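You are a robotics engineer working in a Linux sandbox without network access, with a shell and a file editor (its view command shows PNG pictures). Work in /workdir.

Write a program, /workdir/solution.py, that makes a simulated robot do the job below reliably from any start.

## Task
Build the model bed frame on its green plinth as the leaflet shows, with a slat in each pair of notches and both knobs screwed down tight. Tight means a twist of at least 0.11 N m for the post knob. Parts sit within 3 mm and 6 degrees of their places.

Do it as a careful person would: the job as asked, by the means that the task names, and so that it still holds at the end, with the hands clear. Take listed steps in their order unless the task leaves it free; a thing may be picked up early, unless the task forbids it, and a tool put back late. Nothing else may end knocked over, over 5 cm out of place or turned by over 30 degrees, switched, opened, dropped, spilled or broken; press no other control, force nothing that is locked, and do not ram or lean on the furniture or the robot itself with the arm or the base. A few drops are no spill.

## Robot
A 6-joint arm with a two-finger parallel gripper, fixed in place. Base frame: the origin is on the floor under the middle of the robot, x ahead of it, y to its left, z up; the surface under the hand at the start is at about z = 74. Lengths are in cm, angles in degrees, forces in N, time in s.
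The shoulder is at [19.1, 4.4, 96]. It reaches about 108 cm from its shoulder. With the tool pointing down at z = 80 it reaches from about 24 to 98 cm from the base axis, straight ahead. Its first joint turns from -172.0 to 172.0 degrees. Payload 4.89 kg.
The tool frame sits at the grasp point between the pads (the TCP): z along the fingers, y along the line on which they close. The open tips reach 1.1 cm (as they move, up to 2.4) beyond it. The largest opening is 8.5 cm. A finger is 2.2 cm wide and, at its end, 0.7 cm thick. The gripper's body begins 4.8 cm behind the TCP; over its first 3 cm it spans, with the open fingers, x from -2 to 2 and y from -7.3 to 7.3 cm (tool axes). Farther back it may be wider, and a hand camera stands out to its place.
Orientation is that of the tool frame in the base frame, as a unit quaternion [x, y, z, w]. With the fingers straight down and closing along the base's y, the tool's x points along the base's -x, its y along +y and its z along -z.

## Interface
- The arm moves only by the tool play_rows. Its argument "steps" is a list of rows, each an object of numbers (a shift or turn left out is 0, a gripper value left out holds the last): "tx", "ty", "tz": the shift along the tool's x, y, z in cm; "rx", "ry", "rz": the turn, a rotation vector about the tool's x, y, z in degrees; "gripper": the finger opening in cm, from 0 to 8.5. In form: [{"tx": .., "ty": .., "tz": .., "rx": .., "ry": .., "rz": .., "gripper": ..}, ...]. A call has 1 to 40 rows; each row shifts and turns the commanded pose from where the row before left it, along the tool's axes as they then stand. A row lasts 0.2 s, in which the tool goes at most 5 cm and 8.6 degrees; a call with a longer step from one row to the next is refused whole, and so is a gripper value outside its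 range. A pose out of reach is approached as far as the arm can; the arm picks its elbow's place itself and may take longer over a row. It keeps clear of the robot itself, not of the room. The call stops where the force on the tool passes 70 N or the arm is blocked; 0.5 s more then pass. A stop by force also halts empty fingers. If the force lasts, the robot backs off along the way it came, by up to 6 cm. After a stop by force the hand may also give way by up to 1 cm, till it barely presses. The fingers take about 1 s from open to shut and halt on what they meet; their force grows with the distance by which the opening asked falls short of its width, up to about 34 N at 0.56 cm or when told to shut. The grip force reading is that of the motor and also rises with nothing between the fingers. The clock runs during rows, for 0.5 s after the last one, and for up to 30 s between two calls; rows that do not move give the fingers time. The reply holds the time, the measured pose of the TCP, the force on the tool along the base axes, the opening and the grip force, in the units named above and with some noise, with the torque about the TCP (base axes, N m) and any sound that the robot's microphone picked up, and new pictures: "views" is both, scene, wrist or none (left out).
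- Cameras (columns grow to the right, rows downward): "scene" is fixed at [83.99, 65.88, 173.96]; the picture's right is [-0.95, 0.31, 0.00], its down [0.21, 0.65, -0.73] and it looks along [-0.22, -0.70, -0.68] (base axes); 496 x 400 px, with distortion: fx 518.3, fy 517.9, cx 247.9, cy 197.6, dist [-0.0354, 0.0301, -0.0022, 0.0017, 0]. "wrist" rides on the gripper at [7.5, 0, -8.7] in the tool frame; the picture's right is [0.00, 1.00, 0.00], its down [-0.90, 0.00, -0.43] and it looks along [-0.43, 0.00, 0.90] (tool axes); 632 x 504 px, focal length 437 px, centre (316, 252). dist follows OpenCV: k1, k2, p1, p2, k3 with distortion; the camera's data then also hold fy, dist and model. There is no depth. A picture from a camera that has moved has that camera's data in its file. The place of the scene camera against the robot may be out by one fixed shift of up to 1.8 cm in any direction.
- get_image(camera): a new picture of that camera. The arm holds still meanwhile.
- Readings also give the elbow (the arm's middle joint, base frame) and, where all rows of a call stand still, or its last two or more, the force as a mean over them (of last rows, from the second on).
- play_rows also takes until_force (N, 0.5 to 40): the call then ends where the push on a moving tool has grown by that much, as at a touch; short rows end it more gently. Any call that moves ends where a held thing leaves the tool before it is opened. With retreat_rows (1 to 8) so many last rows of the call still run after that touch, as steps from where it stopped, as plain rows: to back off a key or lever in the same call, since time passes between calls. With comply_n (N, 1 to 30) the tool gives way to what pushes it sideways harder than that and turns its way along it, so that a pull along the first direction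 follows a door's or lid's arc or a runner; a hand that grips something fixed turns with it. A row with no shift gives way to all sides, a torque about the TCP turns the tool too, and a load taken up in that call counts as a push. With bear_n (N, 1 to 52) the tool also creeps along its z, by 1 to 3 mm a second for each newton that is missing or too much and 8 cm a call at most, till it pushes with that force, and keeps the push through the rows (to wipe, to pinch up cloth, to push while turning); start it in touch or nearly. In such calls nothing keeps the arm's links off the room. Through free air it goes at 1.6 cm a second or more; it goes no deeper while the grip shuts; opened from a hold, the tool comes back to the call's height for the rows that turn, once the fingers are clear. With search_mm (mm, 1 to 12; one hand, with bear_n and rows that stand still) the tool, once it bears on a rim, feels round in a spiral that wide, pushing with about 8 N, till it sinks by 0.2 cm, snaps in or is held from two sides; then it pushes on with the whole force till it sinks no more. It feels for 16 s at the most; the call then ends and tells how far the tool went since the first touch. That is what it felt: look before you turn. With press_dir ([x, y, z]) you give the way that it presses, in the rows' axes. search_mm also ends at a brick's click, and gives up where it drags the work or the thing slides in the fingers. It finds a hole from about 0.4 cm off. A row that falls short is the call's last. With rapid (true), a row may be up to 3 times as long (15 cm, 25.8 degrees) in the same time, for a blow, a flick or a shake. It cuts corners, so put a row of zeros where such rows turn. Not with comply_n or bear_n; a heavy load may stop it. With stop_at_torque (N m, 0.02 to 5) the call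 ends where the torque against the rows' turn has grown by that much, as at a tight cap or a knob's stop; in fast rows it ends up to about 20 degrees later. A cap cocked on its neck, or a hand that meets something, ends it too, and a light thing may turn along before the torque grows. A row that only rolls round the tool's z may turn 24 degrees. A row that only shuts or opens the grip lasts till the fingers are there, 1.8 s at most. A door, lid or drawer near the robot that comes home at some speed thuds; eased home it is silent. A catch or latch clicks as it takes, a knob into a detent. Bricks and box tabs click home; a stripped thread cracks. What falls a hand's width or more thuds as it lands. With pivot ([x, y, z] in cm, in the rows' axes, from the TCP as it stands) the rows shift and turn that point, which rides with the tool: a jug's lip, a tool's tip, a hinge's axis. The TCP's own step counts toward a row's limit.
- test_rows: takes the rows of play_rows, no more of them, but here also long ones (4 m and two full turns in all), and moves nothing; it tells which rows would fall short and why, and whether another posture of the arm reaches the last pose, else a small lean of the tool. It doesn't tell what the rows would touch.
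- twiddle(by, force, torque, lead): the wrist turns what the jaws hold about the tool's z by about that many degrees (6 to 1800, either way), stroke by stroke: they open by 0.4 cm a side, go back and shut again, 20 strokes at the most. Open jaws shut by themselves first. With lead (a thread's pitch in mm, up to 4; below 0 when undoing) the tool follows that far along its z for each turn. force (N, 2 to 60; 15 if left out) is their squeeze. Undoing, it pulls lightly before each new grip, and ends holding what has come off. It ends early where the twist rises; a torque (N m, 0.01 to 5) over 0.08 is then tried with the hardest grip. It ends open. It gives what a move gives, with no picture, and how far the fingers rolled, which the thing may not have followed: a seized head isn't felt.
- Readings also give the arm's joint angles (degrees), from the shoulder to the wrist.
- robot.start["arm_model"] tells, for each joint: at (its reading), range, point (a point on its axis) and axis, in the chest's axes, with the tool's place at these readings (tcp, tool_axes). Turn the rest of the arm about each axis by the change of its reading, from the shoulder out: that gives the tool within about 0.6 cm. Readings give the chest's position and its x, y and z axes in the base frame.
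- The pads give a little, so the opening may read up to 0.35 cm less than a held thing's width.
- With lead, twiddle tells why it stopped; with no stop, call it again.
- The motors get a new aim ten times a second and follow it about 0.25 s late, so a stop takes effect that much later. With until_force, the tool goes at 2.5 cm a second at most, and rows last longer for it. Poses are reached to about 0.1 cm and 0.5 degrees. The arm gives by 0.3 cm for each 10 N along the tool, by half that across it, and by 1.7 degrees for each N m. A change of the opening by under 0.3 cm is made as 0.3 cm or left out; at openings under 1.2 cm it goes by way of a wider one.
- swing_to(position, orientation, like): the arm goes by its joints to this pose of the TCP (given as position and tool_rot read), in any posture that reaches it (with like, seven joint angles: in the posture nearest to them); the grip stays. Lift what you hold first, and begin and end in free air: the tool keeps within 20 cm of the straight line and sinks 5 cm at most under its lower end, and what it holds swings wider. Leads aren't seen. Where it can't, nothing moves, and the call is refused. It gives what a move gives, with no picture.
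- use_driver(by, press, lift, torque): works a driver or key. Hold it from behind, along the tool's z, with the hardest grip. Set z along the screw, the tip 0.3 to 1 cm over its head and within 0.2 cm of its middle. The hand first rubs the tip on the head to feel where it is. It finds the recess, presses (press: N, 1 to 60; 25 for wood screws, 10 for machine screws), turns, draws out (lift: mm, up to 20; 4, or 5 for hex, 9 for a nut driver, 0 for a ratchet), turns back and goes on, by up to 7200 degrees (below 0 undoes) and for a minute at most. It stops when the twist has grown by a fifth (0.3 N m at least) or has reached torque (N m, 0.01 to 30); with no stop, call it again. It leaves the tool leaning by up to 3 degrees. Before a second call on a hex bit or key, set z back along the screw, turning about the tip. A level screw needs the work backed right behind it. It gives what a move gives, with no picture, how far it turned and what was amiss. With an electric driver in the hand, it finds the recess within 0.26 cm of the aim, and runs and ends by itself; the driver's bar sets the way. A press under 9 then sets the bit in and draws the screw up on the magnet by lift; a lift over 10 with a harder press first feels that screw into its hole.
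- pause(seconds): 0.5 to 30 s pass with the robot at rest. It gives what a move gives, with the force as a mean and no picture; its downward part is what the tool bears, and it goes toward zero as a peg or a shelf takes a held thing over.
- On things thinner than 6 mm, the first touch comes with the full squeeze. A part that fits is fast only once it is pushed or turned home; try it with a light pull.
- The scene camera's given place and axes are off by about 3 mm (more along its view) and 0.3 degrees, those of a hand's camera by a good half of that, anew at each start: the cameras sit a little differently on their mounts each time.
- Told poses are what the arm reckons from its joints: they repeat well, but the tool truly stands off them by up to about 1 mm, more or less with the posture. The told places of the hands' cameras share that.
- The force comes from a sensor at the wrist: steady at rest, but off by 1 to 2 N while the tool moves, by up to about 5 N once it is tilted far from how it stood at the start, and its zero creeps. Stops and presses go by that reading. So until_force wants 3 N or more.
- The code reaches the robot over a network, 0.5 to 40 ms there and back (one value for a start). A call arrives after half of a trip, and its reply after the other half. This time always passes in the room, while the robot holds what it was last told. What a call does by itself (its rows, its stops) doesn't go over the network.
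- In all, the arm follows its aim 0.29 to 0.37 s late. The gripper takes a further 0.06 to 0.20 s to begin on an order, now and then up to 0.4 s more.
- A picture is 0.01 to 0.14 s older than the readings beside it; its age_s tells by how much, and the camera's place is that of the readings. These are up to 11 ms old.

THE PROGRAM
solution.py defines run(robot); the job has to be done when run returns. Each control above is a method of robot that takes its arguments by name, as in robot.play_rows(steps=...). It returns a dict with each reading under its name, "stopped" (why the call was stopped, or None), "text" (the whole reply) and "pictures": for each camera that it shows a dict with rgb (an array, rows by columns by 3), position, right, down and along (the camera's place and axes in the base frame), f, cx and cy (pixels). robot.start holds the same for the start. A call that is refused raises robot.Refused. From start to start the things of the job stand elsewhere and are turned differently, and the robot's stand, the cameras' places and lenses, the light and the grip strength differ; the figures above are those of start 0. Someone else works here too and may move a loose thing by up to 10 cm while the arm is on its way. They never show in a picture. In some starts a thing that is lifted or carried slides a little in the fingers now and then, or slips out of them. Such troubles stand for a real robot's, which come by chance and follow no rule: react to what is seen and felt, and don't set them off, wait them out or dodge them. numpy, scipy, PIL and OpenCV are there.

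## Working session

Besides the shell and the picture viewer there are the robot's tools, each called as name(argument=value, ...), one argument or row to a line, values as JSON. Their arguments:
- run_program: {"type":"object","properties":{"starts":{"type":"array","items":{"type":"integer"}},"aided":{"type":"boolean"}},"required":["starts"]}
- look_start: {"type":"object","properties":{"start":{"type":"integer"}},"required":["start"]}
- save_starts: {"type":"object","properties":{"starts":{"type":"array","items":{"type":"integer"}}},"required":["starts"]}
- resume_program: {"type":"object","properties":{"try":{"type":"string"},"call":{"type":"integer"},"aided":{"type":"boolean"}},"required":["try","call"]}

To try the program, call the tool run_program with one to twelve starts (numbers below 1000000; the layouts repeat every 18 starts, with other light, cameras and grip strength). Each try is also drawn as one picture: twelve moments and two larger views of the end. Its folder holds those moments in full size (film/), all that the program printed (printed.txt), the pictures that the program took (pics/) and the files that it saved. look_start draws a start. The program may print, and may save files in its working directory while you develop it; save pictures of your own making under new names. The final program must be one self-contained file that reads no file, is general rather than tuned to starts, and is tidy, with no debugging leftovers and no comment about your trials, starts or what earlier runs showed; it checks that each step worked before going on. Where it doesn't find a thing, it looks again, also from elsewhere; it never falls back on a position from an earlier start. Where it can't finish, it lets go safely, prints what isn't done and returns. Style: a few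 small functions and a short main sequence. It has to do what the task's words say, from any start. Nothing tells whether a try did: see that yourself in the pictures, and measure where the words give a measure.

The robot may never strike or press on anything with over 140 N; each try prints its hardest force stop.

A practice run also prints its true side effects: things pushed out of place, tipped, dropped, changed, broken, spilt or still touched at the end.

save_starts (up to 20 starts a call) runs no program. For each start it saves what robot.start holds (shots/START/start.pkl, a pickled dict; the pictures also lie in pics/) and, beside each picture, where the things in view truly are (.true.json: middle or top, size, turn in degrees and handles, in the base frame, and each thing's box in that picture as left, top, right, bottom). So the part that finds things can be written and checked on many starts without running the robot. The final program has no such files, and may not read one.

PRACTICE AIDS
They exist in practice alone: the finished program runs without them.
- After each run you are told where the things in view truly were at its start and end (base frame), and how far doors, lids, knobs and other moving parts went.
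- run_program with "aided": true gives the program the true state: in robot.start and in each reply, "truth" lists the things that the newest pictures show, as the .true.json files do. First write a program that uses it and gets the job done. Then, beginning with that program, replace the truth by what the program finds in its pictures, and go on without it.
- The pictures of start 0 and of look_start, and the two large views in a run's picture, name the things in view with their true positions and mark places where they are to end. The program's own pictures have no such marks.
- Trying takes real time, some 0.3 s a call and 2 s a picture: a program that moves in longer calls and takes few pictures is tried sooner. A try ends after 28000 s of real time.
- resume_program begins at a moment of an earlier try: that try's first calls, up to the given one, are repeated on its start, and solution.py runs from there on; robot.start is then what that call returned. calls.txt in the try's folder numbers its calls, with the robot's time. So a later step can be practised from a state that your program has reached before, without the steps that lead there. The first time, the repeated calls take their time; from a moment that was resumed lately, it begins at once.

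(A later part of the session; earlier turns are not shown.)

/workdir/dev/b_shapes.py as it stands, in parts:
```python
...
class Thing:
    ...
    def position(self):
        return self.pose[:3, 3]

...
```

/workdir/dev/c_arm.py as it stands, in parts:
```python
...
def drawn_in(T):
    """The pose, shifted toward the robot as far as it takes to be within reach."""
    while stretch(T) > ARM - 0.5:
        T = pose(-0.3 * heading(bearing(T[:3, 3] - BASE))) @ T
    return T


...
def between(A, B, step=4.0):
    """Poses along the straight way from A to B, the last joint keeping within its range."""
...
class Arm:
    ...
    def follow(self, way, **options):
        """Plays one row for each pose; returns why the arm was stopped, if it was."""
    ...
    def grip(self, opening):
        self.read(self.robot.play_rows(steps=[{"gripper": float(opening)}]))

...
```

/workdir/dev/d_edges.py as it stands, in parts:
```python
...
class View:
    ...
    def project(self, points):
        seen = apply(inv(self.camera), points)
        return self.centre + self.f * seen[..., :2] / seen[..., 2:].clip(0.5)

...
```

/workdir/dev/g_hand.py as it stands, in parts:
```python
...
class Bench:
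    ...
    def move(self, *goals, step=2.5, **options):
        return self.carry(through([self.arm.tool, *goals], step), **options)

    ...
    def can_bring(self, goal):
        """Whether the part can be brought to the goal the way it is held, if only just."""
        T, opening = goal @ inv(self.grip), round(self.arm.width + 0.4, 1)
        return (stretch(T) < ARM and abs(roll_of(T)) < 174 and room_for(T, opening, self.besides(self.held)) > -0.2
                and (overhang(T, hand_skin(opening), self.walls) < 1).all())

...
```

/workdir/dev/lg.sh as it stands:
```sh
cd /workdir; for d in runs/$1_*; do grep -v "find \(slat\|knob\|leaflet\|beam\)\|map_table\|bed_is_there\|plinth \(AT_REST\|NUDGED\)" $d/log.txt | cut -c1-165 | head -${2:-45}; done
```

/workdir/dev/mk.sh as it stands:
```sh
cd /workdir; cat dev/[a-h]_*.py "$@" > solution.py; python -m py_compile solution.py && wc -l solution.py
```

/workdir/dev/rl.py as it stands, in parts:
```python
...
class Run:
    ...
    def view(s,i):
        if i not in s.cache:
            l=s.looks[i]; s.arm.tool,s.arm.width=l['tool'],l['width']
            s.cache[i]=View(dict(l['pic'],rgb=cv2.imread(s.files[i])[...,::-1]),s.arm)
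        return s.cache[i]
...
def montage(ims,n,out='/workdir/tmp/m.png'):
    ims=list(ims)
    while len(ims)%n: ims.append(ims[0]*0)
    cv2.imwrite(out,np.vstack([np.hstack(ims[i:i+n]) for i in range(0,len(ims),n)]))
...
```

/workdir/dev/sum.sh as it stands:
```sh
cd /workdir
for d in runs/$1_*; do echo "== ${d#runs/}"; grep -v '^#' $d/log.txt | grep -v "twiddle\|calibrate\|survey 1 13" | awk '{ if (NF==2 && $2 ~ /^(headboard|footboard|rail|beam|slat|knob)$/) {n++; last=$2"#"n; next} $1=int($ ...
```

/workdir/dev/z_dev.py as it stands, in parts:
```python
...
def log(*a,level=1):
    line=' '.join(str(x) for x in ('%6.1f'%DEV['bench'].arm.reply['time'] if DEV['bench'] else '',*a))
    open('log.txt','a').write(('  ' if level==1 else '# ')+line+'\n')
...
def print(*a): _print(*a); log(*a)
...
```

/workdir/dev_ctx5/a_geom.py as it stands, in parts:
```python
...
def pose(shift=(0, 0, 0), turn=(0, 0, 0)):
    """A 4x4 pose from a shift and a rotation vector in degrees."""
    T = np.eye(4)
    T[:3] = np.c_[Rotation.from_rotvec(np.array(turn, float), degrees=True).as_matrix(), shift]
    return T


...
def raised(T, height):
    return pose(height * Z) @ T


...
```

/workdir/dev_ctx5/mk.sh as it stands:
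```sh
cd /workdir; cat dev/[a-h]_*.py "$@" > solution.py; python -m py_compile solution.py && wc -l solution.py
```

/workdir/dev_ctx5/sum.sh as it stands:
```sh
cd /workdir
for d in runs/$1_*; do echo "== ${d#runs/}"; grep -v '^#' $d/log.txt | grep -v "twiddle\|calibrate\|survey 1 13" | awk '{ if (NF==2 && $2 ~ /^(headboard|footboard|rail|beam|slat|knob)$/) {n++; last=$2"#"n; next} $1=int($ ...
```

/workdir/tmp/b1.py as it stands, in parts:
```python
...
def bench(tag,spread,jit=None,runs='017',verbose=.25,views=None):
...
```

```bash
cd /workdir; sh dev/lg.sh 041 24
```

```text
#  321.7    find rail [101.93   2.81  74.  ] 94 0
#  321.7    find rail [ 85.93 -16.28  74.4 ] -46 90
   321.7 survey 3 11 [ 31.8 118.1  87.7 -46.5]
   321.7 rail
   374.4    examine rail roll 0 [101.47   2.72  75.5 ] 94 truth [-0.12 -0.02 -0.  ] yaw 0.0 tilt 0 {0: 0.99, 90: 0.52, -90: 0.55, -127: 0.55}
#  405.8    fit take rail ROUGHLY v15 q0.98 [-0.04  0.02 -0.  ] [ 0.  0. -0.] truth [-0.08 -0.04 -0.  ] yaw 0.1 tilt 0
#  408.2    fit take rail SEATED v16 q0.95 [-0.04  0.03 -0.  ] [-0.  0. -0.] truth [-0.04 -0.06  0.  ] yaw 0.1 tilt 0
#  419.8    fit line_up rail AS_GRIPPED v17 q0.93 [ 0.06  0.01 -0.  ] [ 0.  -0.   0.2] truth [-0.1  -0.06  0.08] yaw -0.7 tilt 0
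#  419.8    fit line_up rail SLID v17 q0.94 [0.04 0.01 0.04] [ 0.  -0.6  0.2] truth [-0.06 -0.06  0.04] yaw -0.7 tilt 0
#  429.1    down -0.09 
#  444.6    fit confirm rail SEATED v19 q0.99 [ 0.07 -0.    0.  ] [-0.   0.   0.1] truth [-0.05  0.04  0.04] yaw -0.7 tilt 0
#  444.6    fit confirm rail ASKEW v19 q0.98 [ 0.07 -0.01  0.03] [-0.1 -0.   0.1] truth [-0.05  0.05  0.01] yaw -0.7 tilt 0
   444.6 real 236 s cpu 72
```

```bash
cd /workdir; for d in runs/0[12]*; do [ -f $d/log.txt ] && grep -h "slipped out" $d/log.txt | head -3 | sed "s|^|${d#runs/} |"; done | awk '{print $1,$2,$5}' | grep -v "^02[4-9]" | column -c 200
```

```text
bash: column: command not found
```

```bash
cd /workdir; for d in runs/0[12]*; do [ -f $d/log.txt ] && grep -h "slipped out" $d/log.txt | head -3 | sed "s|^|${d#runs/} |"; done | awk '{printf "%s %s %s; ", $1,$2,$5}'
```

```text
017_start10 114.0 rail; 017_start10 393.4 slat; 017_start13 85.9 footboard; 017_start9 273.2 slat; 020_start27 776.1 slat; 022_start56 305.5 rail; 022_start57 179.6 footboard; 022_start62 967.8 beam; 022_start62 1711.5 beam; 022_start66 147.3 headboard; 023_start72 177.3 footboard; 023_start73 463.1 slat; 023_start75 1019.0 knob; 023_start81 235.6 rail; 
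```

```bash
cd /workdir; for d in 022_start57 022_start66 023_start72 022_start62; do echo == $d; grep -v '^#' runs/$d/log.txt | grep -B1 -A6 "slipped out" | cut -c1-130 | head -10; done
```

```text
== 022_start57
   177.5    STOP [49.17, -45.58, 91.33] stopped in row 4: the held thing left the tool; the commanded pose is now the measured one
   179.6 Trouble: the footboard slipped out.
   251.8 survey 2 12 [ 86.3 -22.6  36.4 117. ]
   251.8 footboard
   312.9    WIGGLE 0.00
   315.9    WIGGLE -0.56
   330.8 Trouble: the footboard doesn't sit in its place.
   408.2    find footboard NONE
== 022_start66
   144.7    STOP [87.78, -23.11, 89.79] stopped in row 9: the held thing left the tool; the commanded pose is now the measured one
   147.3 Trouble: the headboard slipped out.
   199.1 calibrate 1.00 [ 0.07 -0.22 -0.15] [0. 0. 0.]
   225.5 survey 1 13 [ 90.8 -26.8  42.8 122.7]
   225.5 headboard
   303.5 footboard
   355.3 rail
   401.5 rail
== 023_start72
   175.0    STOP [41.04, -39.76, 84.33] stopped in row 8: the held thing left the tool; the commanded pose is now the measured one
   177.3 Trouble: the footboard slipped out.
   250.6 survey 2 12 [ 78.3 -40.8  41.2 112.2]
   250.6 footboard
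   315.8 rail
   364.4 rail
   408.8 beam
   463.1 slat
== 022_start62
   967.0    STOP [80.13, 7.05, 78.47] stopped in row 1: the held thing left the tool; the commanded pose is now the measured one
   967.8 Trouble: the beam slipped out.
  1043.0 survey 5 9 [ 87.8 -40.9  31.6 111.8]
  1043.0 beam
  1084.5    WIGGLE 0.00
  1087.6    WIGGLE 0.00
  1087.6    down 0.68 NOT IN
  1100.1    WIGGLE 0.00
--
  1710.1    STOP [80.14, 7.0, 84.16] stopped in row 4: the held thing left the tool; the commanded pose is now the measured one
```

```bash
cd /workdir; cat > tmp/x5.py <<'E'

DROPS={}
class Done(BaseException): pass
_lu=line_up
def line_up(bench,place,stance,attempt):
    if not DROPS:
        g=np.random.default_rng(int(abs(bench.bed[0].position[0])*1000)); 
        DROPS.update({int(g.choice([1,2])):g.choice([-1,1])*g.uniform(22,30), int(g.choice([3,4,4,5,5])):g.choice([-1,1])*g.uniform(35,50),0:0})
    if (lean:=DROPS.pop(len(bench.bed),None)):
        part=bench.held; goal=raised(part.pose,1.0)@pose(turn=lean*X)
        if not bench.can_bring(goal): lean=-lean; goal=raised(part.pose,1.0)@pose(turn=lean*X)
        log('DROP',part.name,'%.0f'%lean)
        bench.move(drawn_in(goal@inv(bench.grip)),step=1); bench.arm.grip(8.5); bench.arm.follow(between(bench.arm.tool,drawn_in(raised(bench.arm.tool,8)))); bench.arm.grip(0); bench.move(bench.arm.tool)
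    return _lu(bench,place,stance,attempt)
_confirm=confirm
def confirm(b,*a):
    _confirm(b,*a)
    if len(DROPS)==1: log('FINISHED'); raise Done
_fh=free_hand; TRIES=[5]
def free_hand(b):
    TRIES[0]-=1
    if TRIES[0]<0 or b.arm.reply['time']>1900: raise Done
    _fh(b)
_run2=run
def run(robot):
    with suppress(Done): _run2(robot)
E
sh dev/mk.sh dev/z_dev.py tmp/x5.py
```

```text
1257 solution.py
```

run_program(
  starts=[84,85,86,87,88,89,90,91],
  aided=true,
)

```text
start 84: the program ran to its end; ended at 2174 s after 596 calls; force stops 0; side effects: none; picture: runs/042_start84/film.png
truly, at the start (base frame, cm): model plinth middle [65.2, -41.1, 74.9], turned -141.0 degrees; model headboard middle [90.0, -18.1, 80.8], turned -135.0 degrees; model footboard middle [45.7, -51.2, 77.6], turned 47.0 degrees; side rail middle [81.0, -26.6, 75.5], turned 134.0 degrees; side rail middle [83.0, -21.2, 75.5], turned 130.0 degrees; center beam middle [55.9, -25.9, 74.8], turned -141.0 degrees; bed slat middle [39.7, -53.4, 74.4], turned -128.0 degrees; bed slat middle [35.3, -59.2, 74.4], turned -151.0 degrees; bed slat middle [25.1, -64.7, 74.4], turned -126.0 degrees; bed slat middle [59.7, -75.4, 74.4], turned -133.0 degrees; bed slat middle [48.1, -76.4, 74.4], turned 80.0 degrees; bed slat middle [66.8, -64.4, 74.4], turned 122.0 degrees; post knob middle [100.6, -17.4, 75.4], turned 125.0 degrees; post knob middle [67.1, -9.6, 75.4], turned -146.0 degrees
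truly, at the end (base frame, cm): model plinth middle [65.2, -41.1, 74.9], turned -141.0 degrees; model headboard middle [56.1, -48.5, 81.8], turned 39.0 degrees; model footboard middle [74.4, -33.6, 78.6], turned -141.0 degrees; side rail middle [70.1, -46.9, 79.5], turned 39.0 degrees; side rail middle [84.7, -7.3, 74.8], turned -95.0 degrees; center beam middle [55.9, -25.9, 74.8], turned -141.0 degrees; bed slat middle [35.3, -59.2, 74.4], turned -151.0 degrees; bed slat middle [25.1, -64.7, 74.4], turned -126.0 degrees; bed slat middle [59.7, -75.4, 74.4], turned -133.0 degrees; bed slat middle [48.1, -76.4, 74.4], turned 80.0 degrees; bed slat middle [66.8, -64.4, 74.4], turned 122.0 degrees; post knob middle [100.6, -17.4, 75.4], turned 125.0 degrees; post knob middle [67.1, -9.6, 75.4], turned -146.0 degrees
Trouble: the footboard slipped out.
Trouble: the rail slipped out.
Trouble: the rail isn't in the fingers.
Trouble: no rail is in sight that can be put in.
Trouble: no rail is in sight that can be put in.

start 85: the program ran to its end; ended at 1007 s after 302 calls; force stops 0; side effects: none; picture: runs/042_start85/film.png
truly, at the start (base frame, cm): model plinth middle [68.9, -29.3, 74.9], turned -135.0 degrees; model headboard middle [97.6, -12.0, 80.8], turned 41.0 degrees; model footboard middle [53.4, -45.3, 77.6], turned 47.0 degrees; side rail middle [79.7, -14.9, 75.5], turned 134.0 degrees; side rail middle [80.5, -7.6, 75.5], turned 130.0 degrees; center beam middle [47.2, -27.3, 74.8], turned -143.0 degrees; bed slat middle [38.3, -42.7, 74.4], turned -145.0 degrees; bed slat middle [21.5, -50.3, 74.4], turned -76.0 degrees; bed slat middle [34.1, -55.6, 74.4], turned -41.0 degrees; bed slat middle [72.6, -49.2, 74.4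], turned 150.0 degrees; bed slat middle [44.3, -52.2, 74.4], turned -49.0 degrees; bed slat middle [47.8, -62.8, 74.4], turned -43.0 degrees; post knob middle [105.7, -22.6, 75.4], turned -168.0 degrees; post knob middle [84.9, 13.6, 75.4], turned -81.0 degrees
truly, at the end (base frame, cm): model plinth middle [68.9, -29.3, 74.9], turned -135.0 degrees; model headboard middle [60.6, -37.7, 81.8], turned 45.0 degrees; model footboard middle [77.3, -21.0, 78.6], turned -135.0 degrees; side rail middle [63.6, -24.0, 79.5], turned -135.0 degrees; side rail middle [74.3, -34.7, 79.5], turned 45.0 degrees; center beam middle [47.2, -27.3, 74.8], turned -143.0 degrees; bed slat middle [38.3, -42.7, 74.4], turned -145.0 degrees; bed slat middle [21.5, -50.3, 74.4], turned -76.0 degrees; bed slat middle [34.1, -55.6, 74.4], turned -41.0 degrees; bed slat middle [72.6, -49.2, 74.4], turned 150.0 degrees; post knob middle [105.7, -22.6, 75.4], turned -168.0 degrees; post knob middle [84.9, 13.6, 75.4], turned -81.0 degrees; bed frame leaflet middle [91.4, -55.7, 87.3], turned -139.0 degrees
Trouble: the footboard slipped out.
Trouble: the rail slipped out.
Trouble: the rail can't be put in as it is held.

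start 86: the program ran to its end; ended at 1166 s after 363 calls; force stops 0; side effects: none; picture: runs/042_start86/film.png
truly, at the start (base frame, cm): model plinth middle [68.7, -42.6, 74.9], turned -147.0 degrees; model headboard middle [88.7, -6.4, 80.8], turned -129.0 degrees; model footboard middle [52.5, -59.4, 77.6], turned 52.0 degrees; side rail middle [80.6, -24.9, 75.5], turned 131.0 degrees; side rail middle [81.5, -13.5, 75.5], turned 143.0 degrees; center beam middle [49.1, -33.8, 74.8], turned -154.0 degrees; bed slat middle [37.4, -53.6, 74.4], turned -132.0 degrees; bed slat middle [32.4, -55.8, 74.4], turned -126.0 degrees; bed slat middle [23.1, -62.2, 74.4], turned 3.0 degrees; bed slat middle [50.7, -67.1, 74.4], turned -139.0 degrees; bed slat middle [45.7, -68.1, 74.4], turned -134.0 degrees; bed slat middle [42.9, -71.5, 74.4], turned -140.0 degrees; post knob middle [66.1, -10.9, 75.4], turned 137.0 degrees; post knob middle [65.4, -18.2, 75.4], turned -47.0 degrees
truly, at the end (base frame, cm): model plinth middle [66.4, -44.9, 74.9], turned -146.0 degrees; model headboard middle [55.3, -52.3, 82.1], turned 34.0 degrees; model footboard middle [75.8, -38.6, 78.6], turned -146.0 degrees; side rail middle [61.6, -39.1, 79.8], turned -146.0 degrees; side rail middle [69.9, -51.7, 79.8], turned 34.0 degrees; center beam middle [49.1, -33.8, 74.8], turned -154.0 degrees; bed slat middle [37.4, -53.6, 74.4], turned -132.0 degrees; bed slat middle [32.4, -55.8, 74.4], turned -126.0 degrees; bed slat middle [23.1, -62.2, 74.4], turned 3.0 degrees; bed slat middle [50.7, -67.1, 74.4], turned -139.0 degrees; bed slat middle [45.7, -68.1, 74.4], turned -134.0 degrees; bed slat middle [42.9, -71.5, 74.4], turned -140.0 degrees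; post knob middle [66.1, -10.9, 75.4], turned 137.0 degrees; post knob middle [65.4, -18.2, 75.4], turned -47.0 degrees; bed frame leaflet middle [89.4, -63.2, 87.3], turned -126.0 degrees
Trouble: the footboard slipped out.
Trouble: the rail slipped out.
Trouble: the rail doesn't sit in its place.
Trouble: the rail doesn't sit in its place.
Trouble: the rail doesn't sit in its place.

start 87: the program ran to its end; ended at 715 s after 203 calls; force stops 0; side effects: none; picture: runs/042_start87/film.png
truly, at the start (base frame, cm): model plinth middle [72.4, -40.1, 74.9], turned -149.0 degrees; model headboard middle [95.5, -16.3, 80.8], turned -130.0 degrees; model footboard middle [57.4, -61.9, 77.6], turned -119.0 degrees; side rail middle [85.4, -21.8, 75.5], turned 135.0 degrees; side rail middle [94.0, -3.2, 75.5], turned 141.0 degrees; center beam middle [62.5, -17.5, 74.8], turned 30.0 degrees; bed slat middle [39.8, -48.2, 74.4], turned -137.0 degrees; bed slat middle [35.5, -73.0, 74.4], turned -67.0 degrees; bed slat middle [46.8, -32.9, 74.4], turned 158.0 degrees; bed slat middle [32.4, -56.1, 74.4], turned 23.0 degrees; bed slat middle [48.4, -64.1, 74.4], turned -141.0 degrees; bed slat middle [46.4, -69.2, 74.4], turned -134.0 degrees; post knob middle [92.1, -22.5, 75.4], turned -98.0 degrees; post knob middle [79.7, -2.6, 75.4], turned 73.0 degrees
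truly, at the end (base frame, cm): model plinth middle [72.4, -40.1, 74.9], turned -149.0 degrees; model headboard middle [62.3, -46.2, 81.8], turned 31.0 degrees; model footboard middle [58.1, -59.2, 75.7], turned 63.0 degrees; side rail middle [85.4, -21.8, 75.5], turned 135.0 degrees; side rail middle [94.0, -3.2, 75.5], turned 141.0 degrees; center beam middle [62.5, -17.5, 74.8], turned 30.0 degrees; bed slat middle [39.8, -48.2, 74.4], turned -137.0 degrees; bed slat middle [46.8, -32.9, 74.4], turned 158.0 degrees; bed slat middle [32.4, -56.1, 74.4], turned 23.0 degrees; bed slat middle [48.4, -64.1, 74.4], turned -141.0 degrees; post knob middle [92.1, -22.5, 75.4], turned -98.0 degrees; post knob middle [79.7, -2.6, 75.4], turned 73.0 degrees
Trouble: the footboard slipped out.
Trouble: no footboard is in sight that can be put in.
Trouble: no footboard is in sight that can be put in.
Trouble: no footboard is in sight that can be put in.
Trouble: no footboard is in sight that can be put in.

start 88: the program ran to its end; ended at 691 s after 198 calls; force stops 0; side effects: none; picture: runs/042_start88/film.png
truly, at the start (base frame, cm): model plinth middle [72.5, -32.9, 74.9], turned -135.0 degrees; model headboard middle [109.4, -20.0, 80.8], turned 57.0 degrees; model footboard middle [68.7, -66.0, 77.6], turned 37.0 degrees; side rail middle [91.8, -21.7, 75.5], turned 132.0 degrees; side rail middle [97.2, -18.5, 75.5], turned 135.0 degrees; center beam middle [56.4, -24.1, 74.8], turned 35.0 degrees; bed slat middle [57.2, -51.2, 74.4], turned -110.0 degrees; bed slat middle [40.5, -47.5, 74.4], turned -121.0 degrees; bed slat middle [29.0, -56.0, 74.4], turned -118.0 degrees; bed slat middle [73.5, -53.7, 74.4], turned 139.0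 degrees; bed slat middle [42.8, -70.8, 74.4], turned -53.0 degrees; bed slat middle [56.6, -65.8, 74.4], turned -149.0 degrees; post knob middle [76.0, -3.2, 75.4], turned 71.0 degrees; post knob middle [83.4, 2.3, 75.4], turned 164.0 degrees
truly, at the end (base frame, cm): model plinth middle [72.5, -32.9, 74.9], turned -135.0 degrees; model headboard middle [64.1, -41.2, 81.8], turned 45.0 degrees; side rail middle [91.8, -21.7, 75.5], turned 132.0 degrees; side rail middle [97.2, -18.5, 75.5], turned 135.0 degrees; center beam middle [56.4, -24.1, 74.8], turned 35.0 degrees; bed slat middle [29.0, -56.0, 74.4], turned -118.0 degrees; bed slat middle [73.5, -53.7, 74.4], turned 139.0 degrees; post knob middle [76.0, -3.2, 75.4], turned 71.0 degrees; post knob middle [83.4, 2.3, 75.4], turned 164.0 degrees
Trouble: the footboard slipped out.
Trouble: no footboard is in sight that can be put in.
Trouble: no footboard is in sight that can be put in.
Trouble: no footboard is in sight that can be put in.
Trouble: no footboard is in sight that can be put in.

start 89: the program ran to its end; ended at 1052 s after 257 calls; force stops 0; side effects: none; picture: runs/042_start89/film.png
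truly, at the start (base frame, cm): model plinth middle [69.7, -40.1, 74.9], turned -134.0 degrees; model headboard middle [96.3, -33.9, 80.8], turned 45.0 degrees; model footboard middle [55.9, -55.5, 77.6], turned 44.0 degrees; side rail middle [104.1, -16.5, 75.5], turned -11.0 degrees; side rail middle [82.8, -48.3, 75.5], turned 45.0 degrees; center beam middle [49.2, -39.6, 74.8], turned -134.0 degrees; bed slat middle [35.2, -64.0, 74.4], turned -155.0 degrees; bed slat middle [41.8, -57.1, 74.4], turned -117.0 degrees; bed slat middle [53.4, -30.7, 74.4], turned 134.0 degrees; bed slat middle [60.6, -68.2, 74.4], turned -131.0 degrees; bed slat middle [55.5, -71.4, 74.4], turned -153.0 degrees; bed slat middle [43.9, -82.5, 74.4], turned 110.0 degrees; post knob middle [88.7, -23.2, 75.4], turned -152.0 degrees; post knob middle [82.2, -16.0, 75.4], turned -136.0 degrees
truly, at the end (base frame, cm): model plinth middle [69.7, -40.1, 74.9], turned -134.0 degrees; model headboard middle [61.5, -48.6, 81.8], turned 46.0 degrees; model footboard middle [54.1, -57.5, 76.2], turned 135.0 degrees; side rail middle [104.1, -16.5, 75.5], turned -11.0 degrees; side rail middle [82.8, -48.3, 75.5], turned 45.0 degrees; center beam middle [49.2, -39.6, 74.8], turned -134.0 degrees; bed slat middle [35.2, -64.0, 74.4], turned -155.0 degrees; bed slat middle [41.8, -57.1, 74.4], turned -117.0 degrees; bed slat middle [53.4, -30.7, 74.4], turned 134.0 degrees; bed slat middle [55.5, -71.4, 74.4], turned -153.0 degrees; bed slat middle [43.9, -82.5, 74.4], turned 110.0 degrees; post knob middle [88.7, -23.2, 75.4], turned -152.0 degrees; post knob middle [82.2, -16.0, 75.4], turned -136.0 degrees
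Trouble: the footboard slipped out.
Trouble: no footboard is in sight that can be put in.
Trouble: no footboard is in sight that can be put in.
Trouble: no footboard is in sight that can be put in.
Trouble: no footboard is in sight that can be put in.

start 90: the program ran to its end; ended at 999 s after 238 calls; force stops 0; side effects: none; picture: runs/042_start90/film.png
truly, at the start (base frame, cm): model plinth middle [60.9, -37.0, 74.9], turned -49.0 degrees; model headboard middle [91.3, -9.7, 80.8], turned -128.0 degrees; model footboard middle [39.0, -41.1, 77.6], turned -121.0 degrees; side rail middle [78.0, -22.6, 75.5], turned 137.0 degrees; side rail middle [82.9, -18.3, 75.5], turned 126.0 degrees; center beam middle [48.4, -22.0, 74.8], turned -139.0 degrees; bed slat middle [23.8, -42.6, 74.4], turned 92.0 degrees; bed slat middle [27.2, -66.6, 74.4], turned -138.0 degrees; bed slat middle [38.3, -23.6, 74.4], turned -45.0 degrees; bed slat middle [51.6, -56.6, 74.4], turned 63.0 degrees; bed slat middle [39.3, -69.2, 74.4], turned -138.0 degrees; bed slat middle [29.9, -53.1, 74.4], turned -30.0 degrees; post knob middle [71.5, 1.5, 75.4], turned 132.0 degrees; post knob middle [80.2, 0.0, 75.4], turned -129.0 degrees
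truly, at the end (base frame, cm): model plinth middle [60.9, -37.0, 74.9], turned -49.0 degrees; model headboard middle [87.7, -13.4, 76.5], turned -131.0 degrees; model footboard middle [39.0, -41.1, 77.6], turned -121.0 degrees; side rail middle [78.0, -22.6, 75.5], turned 137.0 degrees; side rail middle [82.9, -18.3, 75.5], turned 127.0 degrees; center beam middle [48.4, -22.0, 74.8], turned -139.0 degrees; bed slat middle [23.8, -42.6, 74.4], turned 92.0 degrees; bed slat middle [27.2, -66.6, 74.4], turned -138.0 degrees; bed slat middle [38.3, -23.6, 74.4], turned -45.0 degrees; bed slat middle [51.6, -56.6, 74.4], turned 63.0 degrees; bed slat middle [39.3, -69.2, 74.4], turned -138.0 degrees; bed slat middle [29.9, -53.1, 74.4], turned -30.0 degrees; post knob middle [71.5, 1.5, 75.4], turned 132.0 degrees; post knob middle [80.2, 0.0, 75.4], turned -129.0 degrees
Trouble: the headboard slipped out.
Trouble: no headboard is in sight that can be put in.
Trouble: no headboard is in sight that can be put in.
Trouble: no headboard is in sight that can be put in.
Trouble: no headboard is in sight that can be put in.

start 91: the program ran to its end; ended at 993 s after 238 calls; force stops 0; side effects: none; picture: runs/042_start91/film.png
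truly, at the start (base frame, cm): model plinth middle [64.9, -32.2, 74.9], turned 142.0 degrees; model headboard middle [91.3, -20.6, 80.8], turned -142.0 degrees; model footboard middle [43.7, -45.4, 77.6], turned 138.0 degrees; side rail middle [74.6, -17.2, 75.5], turned 136.0 degrees; side rail middle [95.5, -5.5, 75.5], turned 146.0 degrees; center beam middle [46.0, -20.5, 74.8], turned -147.0 degrees; bed slat middle [35.3, -40.0, 74.4], turned 126.0 degrees; bed slat middle [27.9, -47.2, 74.4], turned 45.0 degrees; bed slat middle [28.3, -57.0, 74.4], turned -140.0 degrees; bed slat middle [43.0, -67.4, 74.4], turned 46.0 degrees; bed slat middle [51.5, -55.5, 74.4], turned 47.0 degrees; bed slat middle [19.6, -61.5, 74.4], turned -159.0 degrees; post knob middle [64.8, 2.9, 75.4], turned -154.0 degrees; post knob middle [62.3, -3.0, 75.4], turned -154.0 degrees
truly, at the end (base frame, cm): model plinth middle [64.9, -32.2, 74.9], turned 142.0 degrees; model headboard middle [87.4, -23.2, 76.4], turned -142.0 degrees; model footboard middle [43.7, -45.4, 77.6], turned 138.0 degrees; side rail middle [74.3, -17.4, 75.5], turned 134.0 degrees; side rail middle [95.5, -5.5, 75.5], turned 146.0 degrees; center beam middle [46.0, -20.5, 74.8], turned -147.0 degrees; bed slat middle [35.3, -40.0, 74.4], turned 126.0 degrees; bed slat middle [27.9, -47.2, 74.4], turned 45.0 degrees; bed slat middle [28.3, -57.0, 74.4], turned -140.0 degrees; post knob middle [64.8, 2.9, 75.4], turned -154.0 degrees; post knob middle [62.3, -3.0, 75.4], turned -154.0 degrees
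Trouble: the headboard slipped out.
Trouble: no headboard is in sight that can be put in.
Trouble: no headboard is in sight that can be put in.
Trouble: no headboard is in sight that can be put in.
Trouble: no headboard is in sight that can be put in.
```

```bash
cd /workdir; sh dev/sum.sh 042 22
```

```text
== 042_start84
[headboard#1] 151 examine headboard roll 0 [ 90.02 -18.15 80.8 ] 135 truth [ 0.05 -0.02 -0. ] yaw -0.2 tilt 0 {0: 0.86, 90: 0.16, 
[footboard#2] 251 DROP footboard 25
260 Trouble: the footboard slipped out.
345 find slat NONE
394 survey 2 12 [ 77.8 -50.9 41.7 122.3]
[footboard#3] 443 examine footboard roll 90 [ 43.91 -54.48 76.17] -43 truth [-0.07 0.03 -0.05] yaw -88.5 tilt 90 {0: 0.27, 90: 0.9
482 SET DOWN [84.68 -7.41 74. ] roll 0 hand 45 -> 45
524 examine footboard roll 0 [84.72 -6.79 77.6 ] -5 truth [-0.02 -0.01 -0. ] yaw -0.3 tilt 0 {0: 0.91, 90: 0.28, -90: 0.25}
[rail#5] 654 DROP rail -50
663 Trouble: the rail slipped out.
748 survey 4 10 [ 42.1 122.6 77.8 -51.5]
[rail#6] 803 examine rail roll 90 [ 85.54 -19.18 74.85] 131 truth [-0.06 -0.05 0.03] yaw 0.1 tilt 90 {0: 0.48, 90: 0.98, -90: 0.83
849 SET DOWN [86.17 -7.54 74.4 ] roll 90 hand 0 -> 0
887 examine rail roll 90 [84.63 -7.49 74.85] -95 truth [ 0.01 -0.05 0.02] yaw -0.4 tilt 90 {0: 0.48, 90: 0.99, -90: 0.82, -127: 0.
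934 SET DOWN [86.17 -7.54 74.4 ] roll 90 hand 0 -> 0
962 examine rail roll 90 [84.79 -7.42 74.85] -95 truth [-0.02 -0.05 0.09] yaw 0.1 tilt 90 {0: 0.55, 90: 0.99, -90: 0.76, -127: 0.6
1007 Trouble: the rail isn't in the fingers.
1089 survey 4 10 [ 77.8 -50.9 41.7 122.3]
[rail#7] 1133 examine rail roll 90 [84.19 -7.36 74.85] -95 truth [ 0.04 -0.05 -0.02] yaw -0.0 tilt 90 {0: 0.54, 90: 0.98, -90: 0.8
1182 SET DOWN [86.17 -7.54 74.4 ] roll 90 hand 0 -> 0
1210 examine rail roll 90 [84.66 -7.37 74.85] -95 truth [-0.08 -0.05 -0.03] yaw -0.5 tilt 90 {0: 0.53, 90: 0.99, -90: 0.82, -127: 
1258 SET DOWN [86.17 -7.54 74.4 ] roll 90 hand 0 -> 0
== 042_start85
[headboard#1] 142 examine headboard roll 0 [ 97.61 -11.91 80.8 ] -49 truth [ 0.07 -0.07 -0. ] yaw -0.3 tilt 0 {0: 0.85, 90: 0.16, 
197 WIGGLE -0.65
[footboard#2] 228 DROP footboard 24
236 Trouble: the footboard slipped out.
315 survey 2 12 [ 87.9 -46.2 32. 117.3]
[footboard#3] 363 examine footboard roll 0 [ 53.76 -45.66 77.6 ] -42 truth [-0.02 -0.06 0. ] yaw -0.5 tilt 0 {0: 0.88, 90: 0.34, -
416 WIGGLE -0.75
[rail#5] 498 DROP rail 48
507 Trouble: the rail slipped out.
603 survey 4 10 [ 87.8 -46.6 31.7 117.3]
[rail#6] 658 examine rail roll 0 [ 79.49 -14.91 75.5 ] 132 truth [-0.08 0.05 -0. ] yaw -0.2 tilt 0 {0: 0.98, 90: 0.56, -90: 0.6, -
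718 WIGGLE -0.76
721 WIGGLE -0.15
721 down 0.39 NOT IN
735 WIGGLE -0.08
738 WIGGLE -0.21
738 down 0.38 NOT IN
741 Trouble: the rail can't be put in as it is held.
741 SET DOWN [85. 0. 74.] roll 0 hand 6 -> 14
889 survey 4 10 [ 88. -46. 31.8 117.4]
[rail#7] 929 examine rail roll 0 [87.2 0.58 75.5 ] -0 truth [ 0. -0.08 0. ] yaw 0.2 tilt 0 {0: 0.96, 90: 0.5, -90: 0.54, -127: 0.6
981 WIGGLE -0.09
== 042_start86
[headboard#1] 154 examine headboard roll 0 [88.67 -6.59 80.8 ] 141 truth [ 0.1 -0.16 0. ] yaw -0.1 tilt 0 {0: 0.82, 90: 0.22, -100
[footboard#2] 255 DROP footboard 26
263 Trouble: the footboard slipped out.
353 survey 2 12 [ 78.2 -51.1 42.3 122.6]
[footboard#3] 402 examine footboard roll 0 [ 52.65 -60.16 77.6 ] -38 truth [ 0.08 0.14 -0. ] yaw -0.0 tilt 0 {0: 0.87, 90: 0.34, -
[rail#5] 545 DROP rail -39
553 Trouble: the rail slipped out.
666 survey 4 10 [ 41.5 122.6 78.1 -51.2]
[rail#6] 720 examine rail roll 0 [ 81.38 -24.72 75.5 ] 122 truth [ 0.04 -0.17 0. ] yaw -0.1 tilt 0 {0: 0.97, 90: 0.49, -90: 0.42, 
786 Trouble: the rail doesn't sit in its place.
867 survey 4 10 [ 77.8 -50.9 42.1 122.3]
[rail#7] 928 WIGGLE -0.09
931 WIGGLE -0.10
931 down 0.25 NOT IN
965 Trouble: the rail doesn't sit in its place.
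1047 survey 4 10 [ 78.1 -50.9 41.7 122.3]
[rail#8] 1107 WIGGLE -0.03
1110 WIGGLE -0.13
1110 down 0.68 NOT IN
1124 WIGGLE -0.10
1128 WIGGLE -0.05
1128 down 0.53 NOT IN
== 042_start87
[headboard#1] 154 examine headboard roll 0 [ 95.48 -16.38 80.8 ] 140 truth [ 0.04 -0.08 -0. ] yaw 0.3 tilt 0 {0: 0.86, 90: 0.19, -
[footboard#2] 250 DROP footboard 23
257 Trouble: the footboard slipped out.
339 survey 2 12 [ 83.7 -50.7 35.6 121.8]
[footboard#3] 396 examine footboard roll 90 [ 58.08 -59.21 75.7 ] 152 truth [-0.01 -0. 0.02] yaw 0.6 tilt 90 {0: 0.28, 90: 0.9, -9
396 Trouble: no footboard is in sight that can be put in.
496 survey 2 12 [ 36.1 122.3 83.1 -51.3]
[footboard#4] 496 Trouble: no footboard is in sight that can be put in.
606 survey 2 12 [ 83.3 -50.8 36.2 122.1]
[footboard#5] 606 Trouble: no footboard is in sight that can be put in.
715 survey 2 12 [ 37.3 123. 82.6 -52. ]
[footboard#6] 715 Trouble: no footboard is in sight that can be put in.
715 real 1506 s cpu 305
== 042_start88
[headboard#1] 148 examine headboard roll 0 [109.32 -19.89 80.8 ] -33 truth [ 0.12 -0.05 -0. ] yaw -0.4 tilt 0 {0: 0.91, 90: 0.23, 
[footboard#2] 230 DROP footboard -25
241 Trouble: the footboard slipped out.
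322 survey 2 12 [ 87.7 -50.9 31.8 122. ]
[footboard#3] 371 examine footboard roll -90 [ 70.32 -63.91 75.7 ] -49 truth [ 0.05 -0. -0.08] yaw -0.5 tilt 90 {0: 0.28, 90: 0.64
371 Trouble: no footboard is in sight that can be put in.
474 survey 2 12 [ 87.5 -51.2 31.3 121.9]
[footboard#4] 474 Trouble: no footboard is in sight that can be put in.
584 survey 2 12 [ 88. -50.6 31.6 121.7]
[footboard#5] 584 Trouble: no footboard is in sight that can be put in.
691 survey 2 12 [ 31.5 122.3 87.7 -51.3]
[footboard#6] 691 Trouble: no footboard is in sight that can be put in.
691 real 1537 s cpu 324
== 042_start89
[headboard#1] 151 examine headboard roll 0 [ 96.36 -33.94 80.8 ] -45 truth [-0.08 -0.02 -0. ] yaw 0.2 tilt 0 {0: 0.77, 90: 0.16, -
[footboard#2] 239 DROP footboard 30
247 Trouble: the footboard slipped out.
335 find footboard NONE
384 find footboard NONE
430 find footboard NONE
430 survey 2 11 [ 83.4 -55.9 36.8 127.3]
[footboard#3] 430 Trouble: no footboard is in sight that can be put in.
542 find footboard NONE
590 find footboard NONE
637 find footboard NONE
637 survey 2 11 [ 37.8 128.5 82.5 -56.8]
[footboard#4] 637 Trouble: no footboard is in sight that can be put in.
749 find footboard NONE
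798 find footboard NONE
844 find footboard NONE
844 survey 2 11 [ 83.4 -55.9 36.8 127.3]
[footboard#5] 844 Trouble: no footboard is in sight that can be put in.
956 find footboard NONE
1005 find footboard NONE
1051 find footboard NONE
1051 survey 2 11 [ 36.8 128.1 83.3 -56.1]
== 042_start90
[headboard#1] 151 examine headboard roll 0 [91.23 -9.64 80.8 ] 142 truth [-0.09 0.01 -0. ] yaw -0.0 tilt 0 {0: 0.8, 90: 0.18, -100
192 DROP headboard -25
200 Trouble: the headboard slipped out.
281 find headboard NONE
330 find headboard NONE
377 find headboard NONE
377 survey 1 12 [ 78.8 -40.8 41.2 112.2]
[headboard#2] 377 Trouble: no headboard is in sight that can be put in.
487 find headboard NONE
536 find headboard NONE
583 find headboard NONE
583 survey 1 12 [ 80.2 -39.5 39.7 111.4]
[headboard#3] 583 Trouble: no headboard is in sight that can be put in.
695 find headboard NONE
744 find headboard NONE
791 find headboard NONE
791 survey 1 12 [ 78.9 -40.5 41. 112. ]
[headboard#4] 791 Trouble: no headboard is in sight that can be put in.
902 find headboard NONE
951 find headboard NONE
998 find headboard NONE
998 survey 1 12 [ 41. 112.8 78.5 -41. ]
== 042_start91
[headboard#1] 153 examine headboard roll 0 [ 91.36 -20.6 80.8 ] 128 truth [ 0.04 0.05 -0. ] yaw -0.3 tilt 0 {0: 0.77, 90: 0.13, -1
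194 DROP headboard -22
202 Trouble: the headboard slipped out.
280 find headboard NONE
329 find headboard NONE
375 find headboard NONE
375 survey 1 12 [ 83.3 -41.3 37. 112.4]
[headboard#2] 375 Trouble: no headboard is in sight that can be put in.
484 find headboard NONE
533 find headboard NONE
580 find headboard NONE
580 survey 1 12 [ 36.2 112.7 82.7 -41.5]
[headboard#3] 580 Trouble: no headboard is in sight that can be put in.
692 find headboard NONE
741 find headboard NONE
787 find headboard NONE
787 survey 1 12 [ 84.5 -40.5 35.6 111.9]
[headboard#4] 787 Trouble: no headboard is in sight that can be put in.
897 find headboard NONE
946 find headboard NONE
993 find headboard NONE
993 survey 1 12 [ 83.4 -41. 36.8 113.1]
```

```bash
cd /workdir; grep -v "find \|map_table\|bed_is_there" runs/042_start85/log.txt | awk '($1>180&&$1<215)||($2>180&&$2<215)||($2>395&&$2<500)||($1>395&&$1<500)||($2>690&&$2<745)||($1>690&&$1<745)' | grep -v "confirm plinth NUDGED\|take\|ASKEW" | cut -c1-150
```

```text
#  190.3    fit line_up headboard AS_GRIPPED v21 q0.89 [0.01 0.05 0.  ] [-0. -0.  0.] truth [ 0.09 -0.12 -0.02] yaw 0.0 tilt 0
#  190.3    fit line_up headboard SLID v21 q0.89 [ 0.01  0.07 -0.08] [-0.   0.1  0.1] truth [ 0.09 -0.13  0.06] yaw -0.1 tilt 0
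#  190.3    fit line_up plinth AT_REST v21 q0.97 [ 0.07  0.01 -0.01] [-0.  0.  0.] truth [-0.11  0.04  0.01] yaw -0.1 tilt 0
#  190.3    fit line_up plinth NUDGED v21 q0.97 [ 0.08  0.01 -0.01] [-0.  0.  0.] truth [-0.12  0.04  0.01] yaw -0.1 tilt 0
   197.0    WIGGLE -0.65
#  197.0    down 0.01 
#  213.3    fit confirm plinth AT_REST v23 q0.89 [-0.02 -0.03  0.02] [-0.  -0.  -0.1] truth [-0.09  0.07 -0.01] yaw 0.0 tilt 0
#  213.3    fit confirm headboard SEATED v23 q0.83 [ 0.03 -0.07 -0.  ] [-0.  -0.   0.1] truth [-0.02 -0.03  0.  ] yaw -0.1 tilt 0
   213.3 footboard
#  409.9    fit line_up footboard AS_GRIPPED v43 q0.88 [0.04 0.05 0.  ] [ 0.  -0.  -0.1] truth [-0.03 -0.01 -0.01] yaw -0.0 tilt 0
#  409.9    fit line_up footboard SLID v43 q0.88 [ 0.06  0.04 -0.12] [ 0.   0.1 -0.1] truth [-0.05 -0.    0.11] yaw 0.0 tilt 0
#  409.9    fit line_up plinth AT_REST v43 q0.87 [-0.06 -0.1  -0.  ] [0.  0.  0.2] 
#  409.9    fit line_up plinth NUDGED v43 q0.92 [-0.04  0.1  -0.02] [0. 0. 0.] 
   416.4    WIGGLE -0.75
#  416.4    down -0.02 
#  432.0    fit confirm plinth AT_REST v45 q0.97 [-0.01  0.14  0.  ] [ 0.   0.  -0.2] 
#  432.0    fit confirm footboard SEATED v45 q0.86 [-0.05 -0.01 -0.  ] [ 0.  -0.   0.1] truth [-0.08  0.07  0.01] yaw -0.1 tilt 0
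   432.0 rail
#  455.4    fit line_up rail AS_GRIPPED v48 q0.93 [-0.03 -0.06  0.  ] [ 0.  -0.  -0.1] truth [-0.07  0.03 -0.04] yaw 0.1 tilt 0
#  455.4    fit line_up rail SLID v48 q0.90 [ 0.02 -0.06  0.06] [ 0.  -0.4 -0.1] truth [-0.11  0.04 -0.1 ] yaw 0.1 tilt 0
#  455.4    fit line_up plinth AT_REST v48 q0.89 [ 0.01 -0.07 -0.01] [ 0. -0. -0.] 
#  455.4    fit line_up plinth NUDGED v48 q0.89 [ 0.04 -0.07 -0.  ] [ 0. -0.  0.] 
#  464.9    down 0.03 
#  480.5    fit confirm plinth AT_REST v50 q0.88 [0.   0.05 0.02] [-0.  -0.1  0.2] 
#  480.5    fit confirm rail SEATED v50 q0.63 [ 0.04  0.08 -0.  ] [-0.  0. -0.] truth [-0.05 -0.1   0.  ] yaw -0.1 tilt 3
   480.5 rail
   498.9 DROP rail 48
#  708.6    fit line_up rail AS_GRIPPED v70 q0.34 [ 0.04 -0.04  0.  ] [ 0.   0.  -0.1] truth [ 0.07  0.11 -0.02] yaw 0.5 tilt 9
#  708.6    fit line_up rail SLID v70 q0.66 [-1.12  0.17 -1.04] [ 0.  -0.6 -0. ] truth [ 1.25 -0.1   1.  ] yaw 0.4 tilt 9
#  708.6    fit line_up plinth AT_REST v70 q0.95 [-0.01  0.05  0.02] [-0. -0. -0.] 
#  708.6    fit line_up plinth NUDGED v70 q0.96 [-0.02  0.05  0.02] [-0. -0. -0.] 
   718.0    WIGGLE -0.76
   721.0    WIGGLE -0.15
   721.0    down 0.39 NOT IN
#  723.5    fit line_up rail AS_GRIPPED v71 q0.42 [-0.08 -0.15 -0.  ] [ 0.  -0.   0.5] truth [ 1.16 -0.03  0.83] yaw -0.6 tilt 8
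#  723.5    fit line_up rail SLID v71 q0.69 [-0.69 -0.2   0.37] [ 0.  -5.4 -0.4] truth [1.94 0.04 0.29] yaw 0.2 tilt 8
#  723.5    fit line_up plinth AT_REST v71 q0.86 [-0.   -0.02  0.07] [-0.  -0.   0.1] 
#  723.5    fit line_up plinth NUDGED v71 q0.84 [-0.09 -0.02  0.08] [-0.  -0.   0.1] 
   735.5    WIGGLE -0.08
   738.5    WIGGLE -0.21
   738.5    down 0.38 NOT IN
#  741.3    fit line_up rail AS_GRIPPED v72 q0.41 [-0.06 -0.06 -0.  ] [ 0.  -0.   0.6] truth [1.99 0.13 0.37] yaw 0.4 tilt 16
#  741.3    fit line_up rail SLID v72 q0.60 [-0.02 -0.09  0.23] [-0.  -7.6  0.7] truth [ 2.16  0.16 -0.13] yaw 0.3 tilt 16
#  741.3    fit line_up plinth AT_REST v72 q0.75 [-0.04 -0.01  0.05] [-0.  0. -0.] 
#  741.3    fit line_up plinth NUDGED v72 q0.75 [-0.06 -0.01  0.06] [-0.  0. -0.] 
   741.3 Trouble: the rail can't be put in as it is held.
   741.3    SET DOWN [85.  0. 74.] roll 0 hand 6 -> 14
```

```bash
cd /workdir; grep -v "find " runs/042_start86/log.txt | awk '($2>440&&$2<935)||($1>440&&$1<935)' | grep -v "take\|plinth NUDGED" | cut -c1-150
```

```text
#  454.1    fit line_up footboard AS_GRIPPED v43 q0.85 [ 0.02 -0.02  0.  ] [-0.  0.  0.] truth [ 0.06 -0.19 -0.05] yaw 0.2 tilt 0
#  454.1    fit line_up footboard SLID v43 q0.85 [ 0.02 -0.03 -0.08] [ 0.  -0.2  0.1] truth [ 0.07 -0.19  0.03] yaw 0.2 tilt 0
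#  454.1    fit line_up plinth AT_REST v43 q1.00 [-0.01 -0.07 -0.01] [0. 0. 0.] 
#  459.2    down -0.00 
#  475.2    fit confirm plinth AT_REST v45 q0.94 [-0.07  0.01  0.02] [ 0. -0. -0.] 
#  475.2    fit confirm footboard SEATED v45 q0.82 [-0.02 -0.05 -0.  ] [-0.   0.   0.3] truth [ 0.04 -0.18 -0.03] yaw -0.0 tilt 0
#  475.2    fit confirm footboard ASKEW v45 q0.86 [-0.02 -0.06 -0.06] [-0.2 -0.   0.3] truth [ 0.05 -0.19  0.03] yaw -0.0 tilt 0
   475.2 rail
#  500.2    fit line_up rail AS_GRIPPED v48 q0.76 [-0.02 -0.03  0.  ] [0.  0.  0.1] truth [ 0.17  0.13 -0.  ] yaw -0.3 tilt 0
#  500.2    fit line_up rail SLID v48 q0.85 [-0.13 -0.01 -0.11] [-0.   1.8  0.2] truth [0.23 0.12 0.12] yaw -0.5 tilt 0
#  500.2    fit line_up plinth AT_REST v48 q0.87 [0.   0.02 0.04] [ 0.   0.  -0.1] 
#  509.3    down -0.04 
#  525.1    fit confirm plinth AT_REST v50 q0.82 [-0.07  0.04 -0.05] [ 0.  -0.1  0.2] 
#  525.1    fit confirm rail SEATED v50 q0.96 [ 0.07 -0.02 -0.  ] [ 0.  -0.   0.1] truth [0.14 0.06 0.01] yaw 0.1 tilt 0
#  525.1    fit confirm rail ASKEW v50 q0.96 [ 0.08 -0.01 -0.02] [ 0.3 -0.1  0.1] truth [0.14 0.06 0.03] yaw 0.1 tilt 0
   525.1 rail
   545.5 DROP rail -39
   553.7 Trouble: the rail slipped out.
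#  567.5    fit bed_is_there plinth ROUGHLY v53 q0.44 [-0.29 -0.77  0.  ] [0.  0.  1.5] 
#  634.0    fit map_table plinth ROUGHLY v65 q0.56 [-0.87  0.03  0.  ] [ 0. -0.  0.] 
#  634.0    fit map_table plinth AT_REST v65 q0.56 [-0.02  0.    0.03] [ 0.1 -0.1  0. ] 
   666.0 survey 4 10 [ 41.5 122.6  78.1 -51.2]
   666.0 rail
   720.5    examine rail roll 0 [ 81.38 -24.72  75.5 ] 122 truth [ 0.04 -0.17  0.  ] yaw -0.1 tilt 0 {0: 0.97, 90: 0.49, -90: 0.42, -127: 0.46}
#  763.8    fit line_up rail AS_GRIPPED v75 q0.87 [-0.02 -0.04  0.  ] [-0. -0. -0.] truth [-0.21 -0.02  0.02] yaw -0.3 tilt 0
#  763.8    fit line_up rail SLID v75 q0.90 [ 0.   -0.04  0.05] [ 0.  -0.2  0. ] truth [-0.23 -0.02 -0.03] yaw -0.4 tilt 0
#  763.8    fit line_up plinth AT_REST v75 q0.86 [0.02 0.01 0.03] [-0.   0.  -0.1] 
#  770.8    down 0.22 
#  786.6    fit confirm plinth AT_REST v77 q0.48 [ 0.1  -0.02  0.05] [-0.1  0.1 -0. ] 
#  786.6    fit confirm rail SEATED v77 q0.67 [-0.04 -0.02  0.  ] [0.  0.  0.6] truth [-0.19 -0.08  0.19] yaw -1.4 tilt 2
#  786.6    fit confirm rail ASKEW v77 q0.88 [ 0.01 -0.08  0.19] [ 0.3 -1.3  0.2] truth [-0.21 -0.01  0.01] yaw -0.9 tilt 2
   786.6 Trouble: the rail doesn't sit in its place.
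#  798.7    fit bed_is_there plinth ROUGHLY v78 q0.64 [0.03 0.04 0.  ] [-0.  -0.   0.3] 
#  836.1    fit map_table plinth ROUGHLY v85 q0.48 [-0.14  0.07 -0.  ] [-0.  -0.   0.1] 
#  836.1    fit map_table plinth AT_REST v85 q0.52 [-0.05  0.04  0.12] [0.1 0.3 0. ] 
#  867.9    fit find_parts rail ASKEW v89 q0.88 [0.02 0.02 0.02] [-0.4 -0.4 -0.3] 
   867.9 survey 4 10 [ 77.8 -50.9  42.1 122.3]
   867.9 rail
#  916.1    fit line_up rail AS_GRIPPED v92 q0.91 [-0.08  0.03 -0.  ] [ 0. -0. -0.] truth [-0.08 -0.08  0.01] yaw -0.2 tilt 1
#  916.1    fit line_up rail SLID v92 q0.94 [-0.09  0.03  0.04] [ 0.   0.3 -0. ] truth [-0.07 -0.08 -0.04] yaw -0.2 tilt 1
#  916.1    fit line_up plinth AT_REST v92 q0.48 [-0.01 -0.03  0.08] [-0.   0.   0.1] 
   928.0    WIGGLE -0.09
   931.0    WIGGLE -0.10
   931.0    down 0.25 NOT IN
#  933.8    fit line_up rail AS_GRIPPED v93 q0.54 [-0.05  0.01  0.  ] [-0. -0. -0.] truth [-0.08 -0.13  0.03] yaw 0.2 tilt 4
#  933.8    fit line_up rail SLID v93 q0.92 [0.03 0.01 0.05] [ 0.  -3.4  0.3] truth [-0.07 -0.13 -0.01] yaw -0.1 tilt 4
#  933.8    fit line_up plinth AT_REST v93 q0.97 [-0.03  0.02  0.03] [-0.  0.  0.] 
```

```bash
cd /workdir; cat > tmp/t1.py <<'E'
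from rl import *
ims=[]
for s in (87,88,89,90,91):
    r=Run('042_start%d'%s); name='model footboard' if s<90 else 'model headboard'
    t0=[l['time'] for l in r.looks if 'sweep' in l['why']][4]
    c=[(i,t) for i,l in enumerate(r.looks) for t in l['truth'] if t['name']==name and t0-45<l['time']<t0+40]
    def off(it):
        v=r.view(it[0]); return norm(v.project(np.array(it[1]['centre']))-(316,200))
    i,t=min(c,key=off); print(s,t)
    v=r.view(i); u=v.project(np.array(t['centre'])).astype(int)
    im=cv2.copyMakeBorder((255*(v.rgb[...,::-1].clip(0,255)/255)**.7).astype(np.uint8),160,160,200,200,0)[u[1]:u[1]+320,u[0]:u[0]+400]; ims.append(im)
montage(ims,3)
E
./py tmp/t1.py
```

```text
87 {'name': 'model footboard', 'centre': [58.1, -59.2, 75.7], 'size': [3.4, 18.0, 7.2], 'yaw': 63.0, 'tilt': 90, 'foot_top_z': [74.0, 77.4]}
88 {'name': 'model footboard', 'centre': [70.3, -64.0, 75.7], 'size': [3.4, 18.0, 7.2], 'yaw': -139.0, 'tilt': 90, 'foot_top_z': [74.0, 77.4]}
89 {'name': 'model footboard', 'centre': [54.1, -57.5, 76.2], 'size': [3.4, 18.0, 7.2], 'yaw': 135.0, 'tilt': 90, 'foot_top_z': [74.0, 78.4]}
90 {'name': 'model headboard', 'centre': [87.7, -13.4, 76.5], 'size': [3.4, 18.0, 13.6], 'yaw': -131.0, 'tilt': 79, 'foot_top_z': [73.5, 79.5]}
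91 {'name': 'model headboard', 'centre': [87.4, -23.2, 76.4], 'size': [3.4, 18.0, 13.6], 'yaw': -142.0, 'tilt': 80, 'foot_top_z': [73.5, 79.2]}
```

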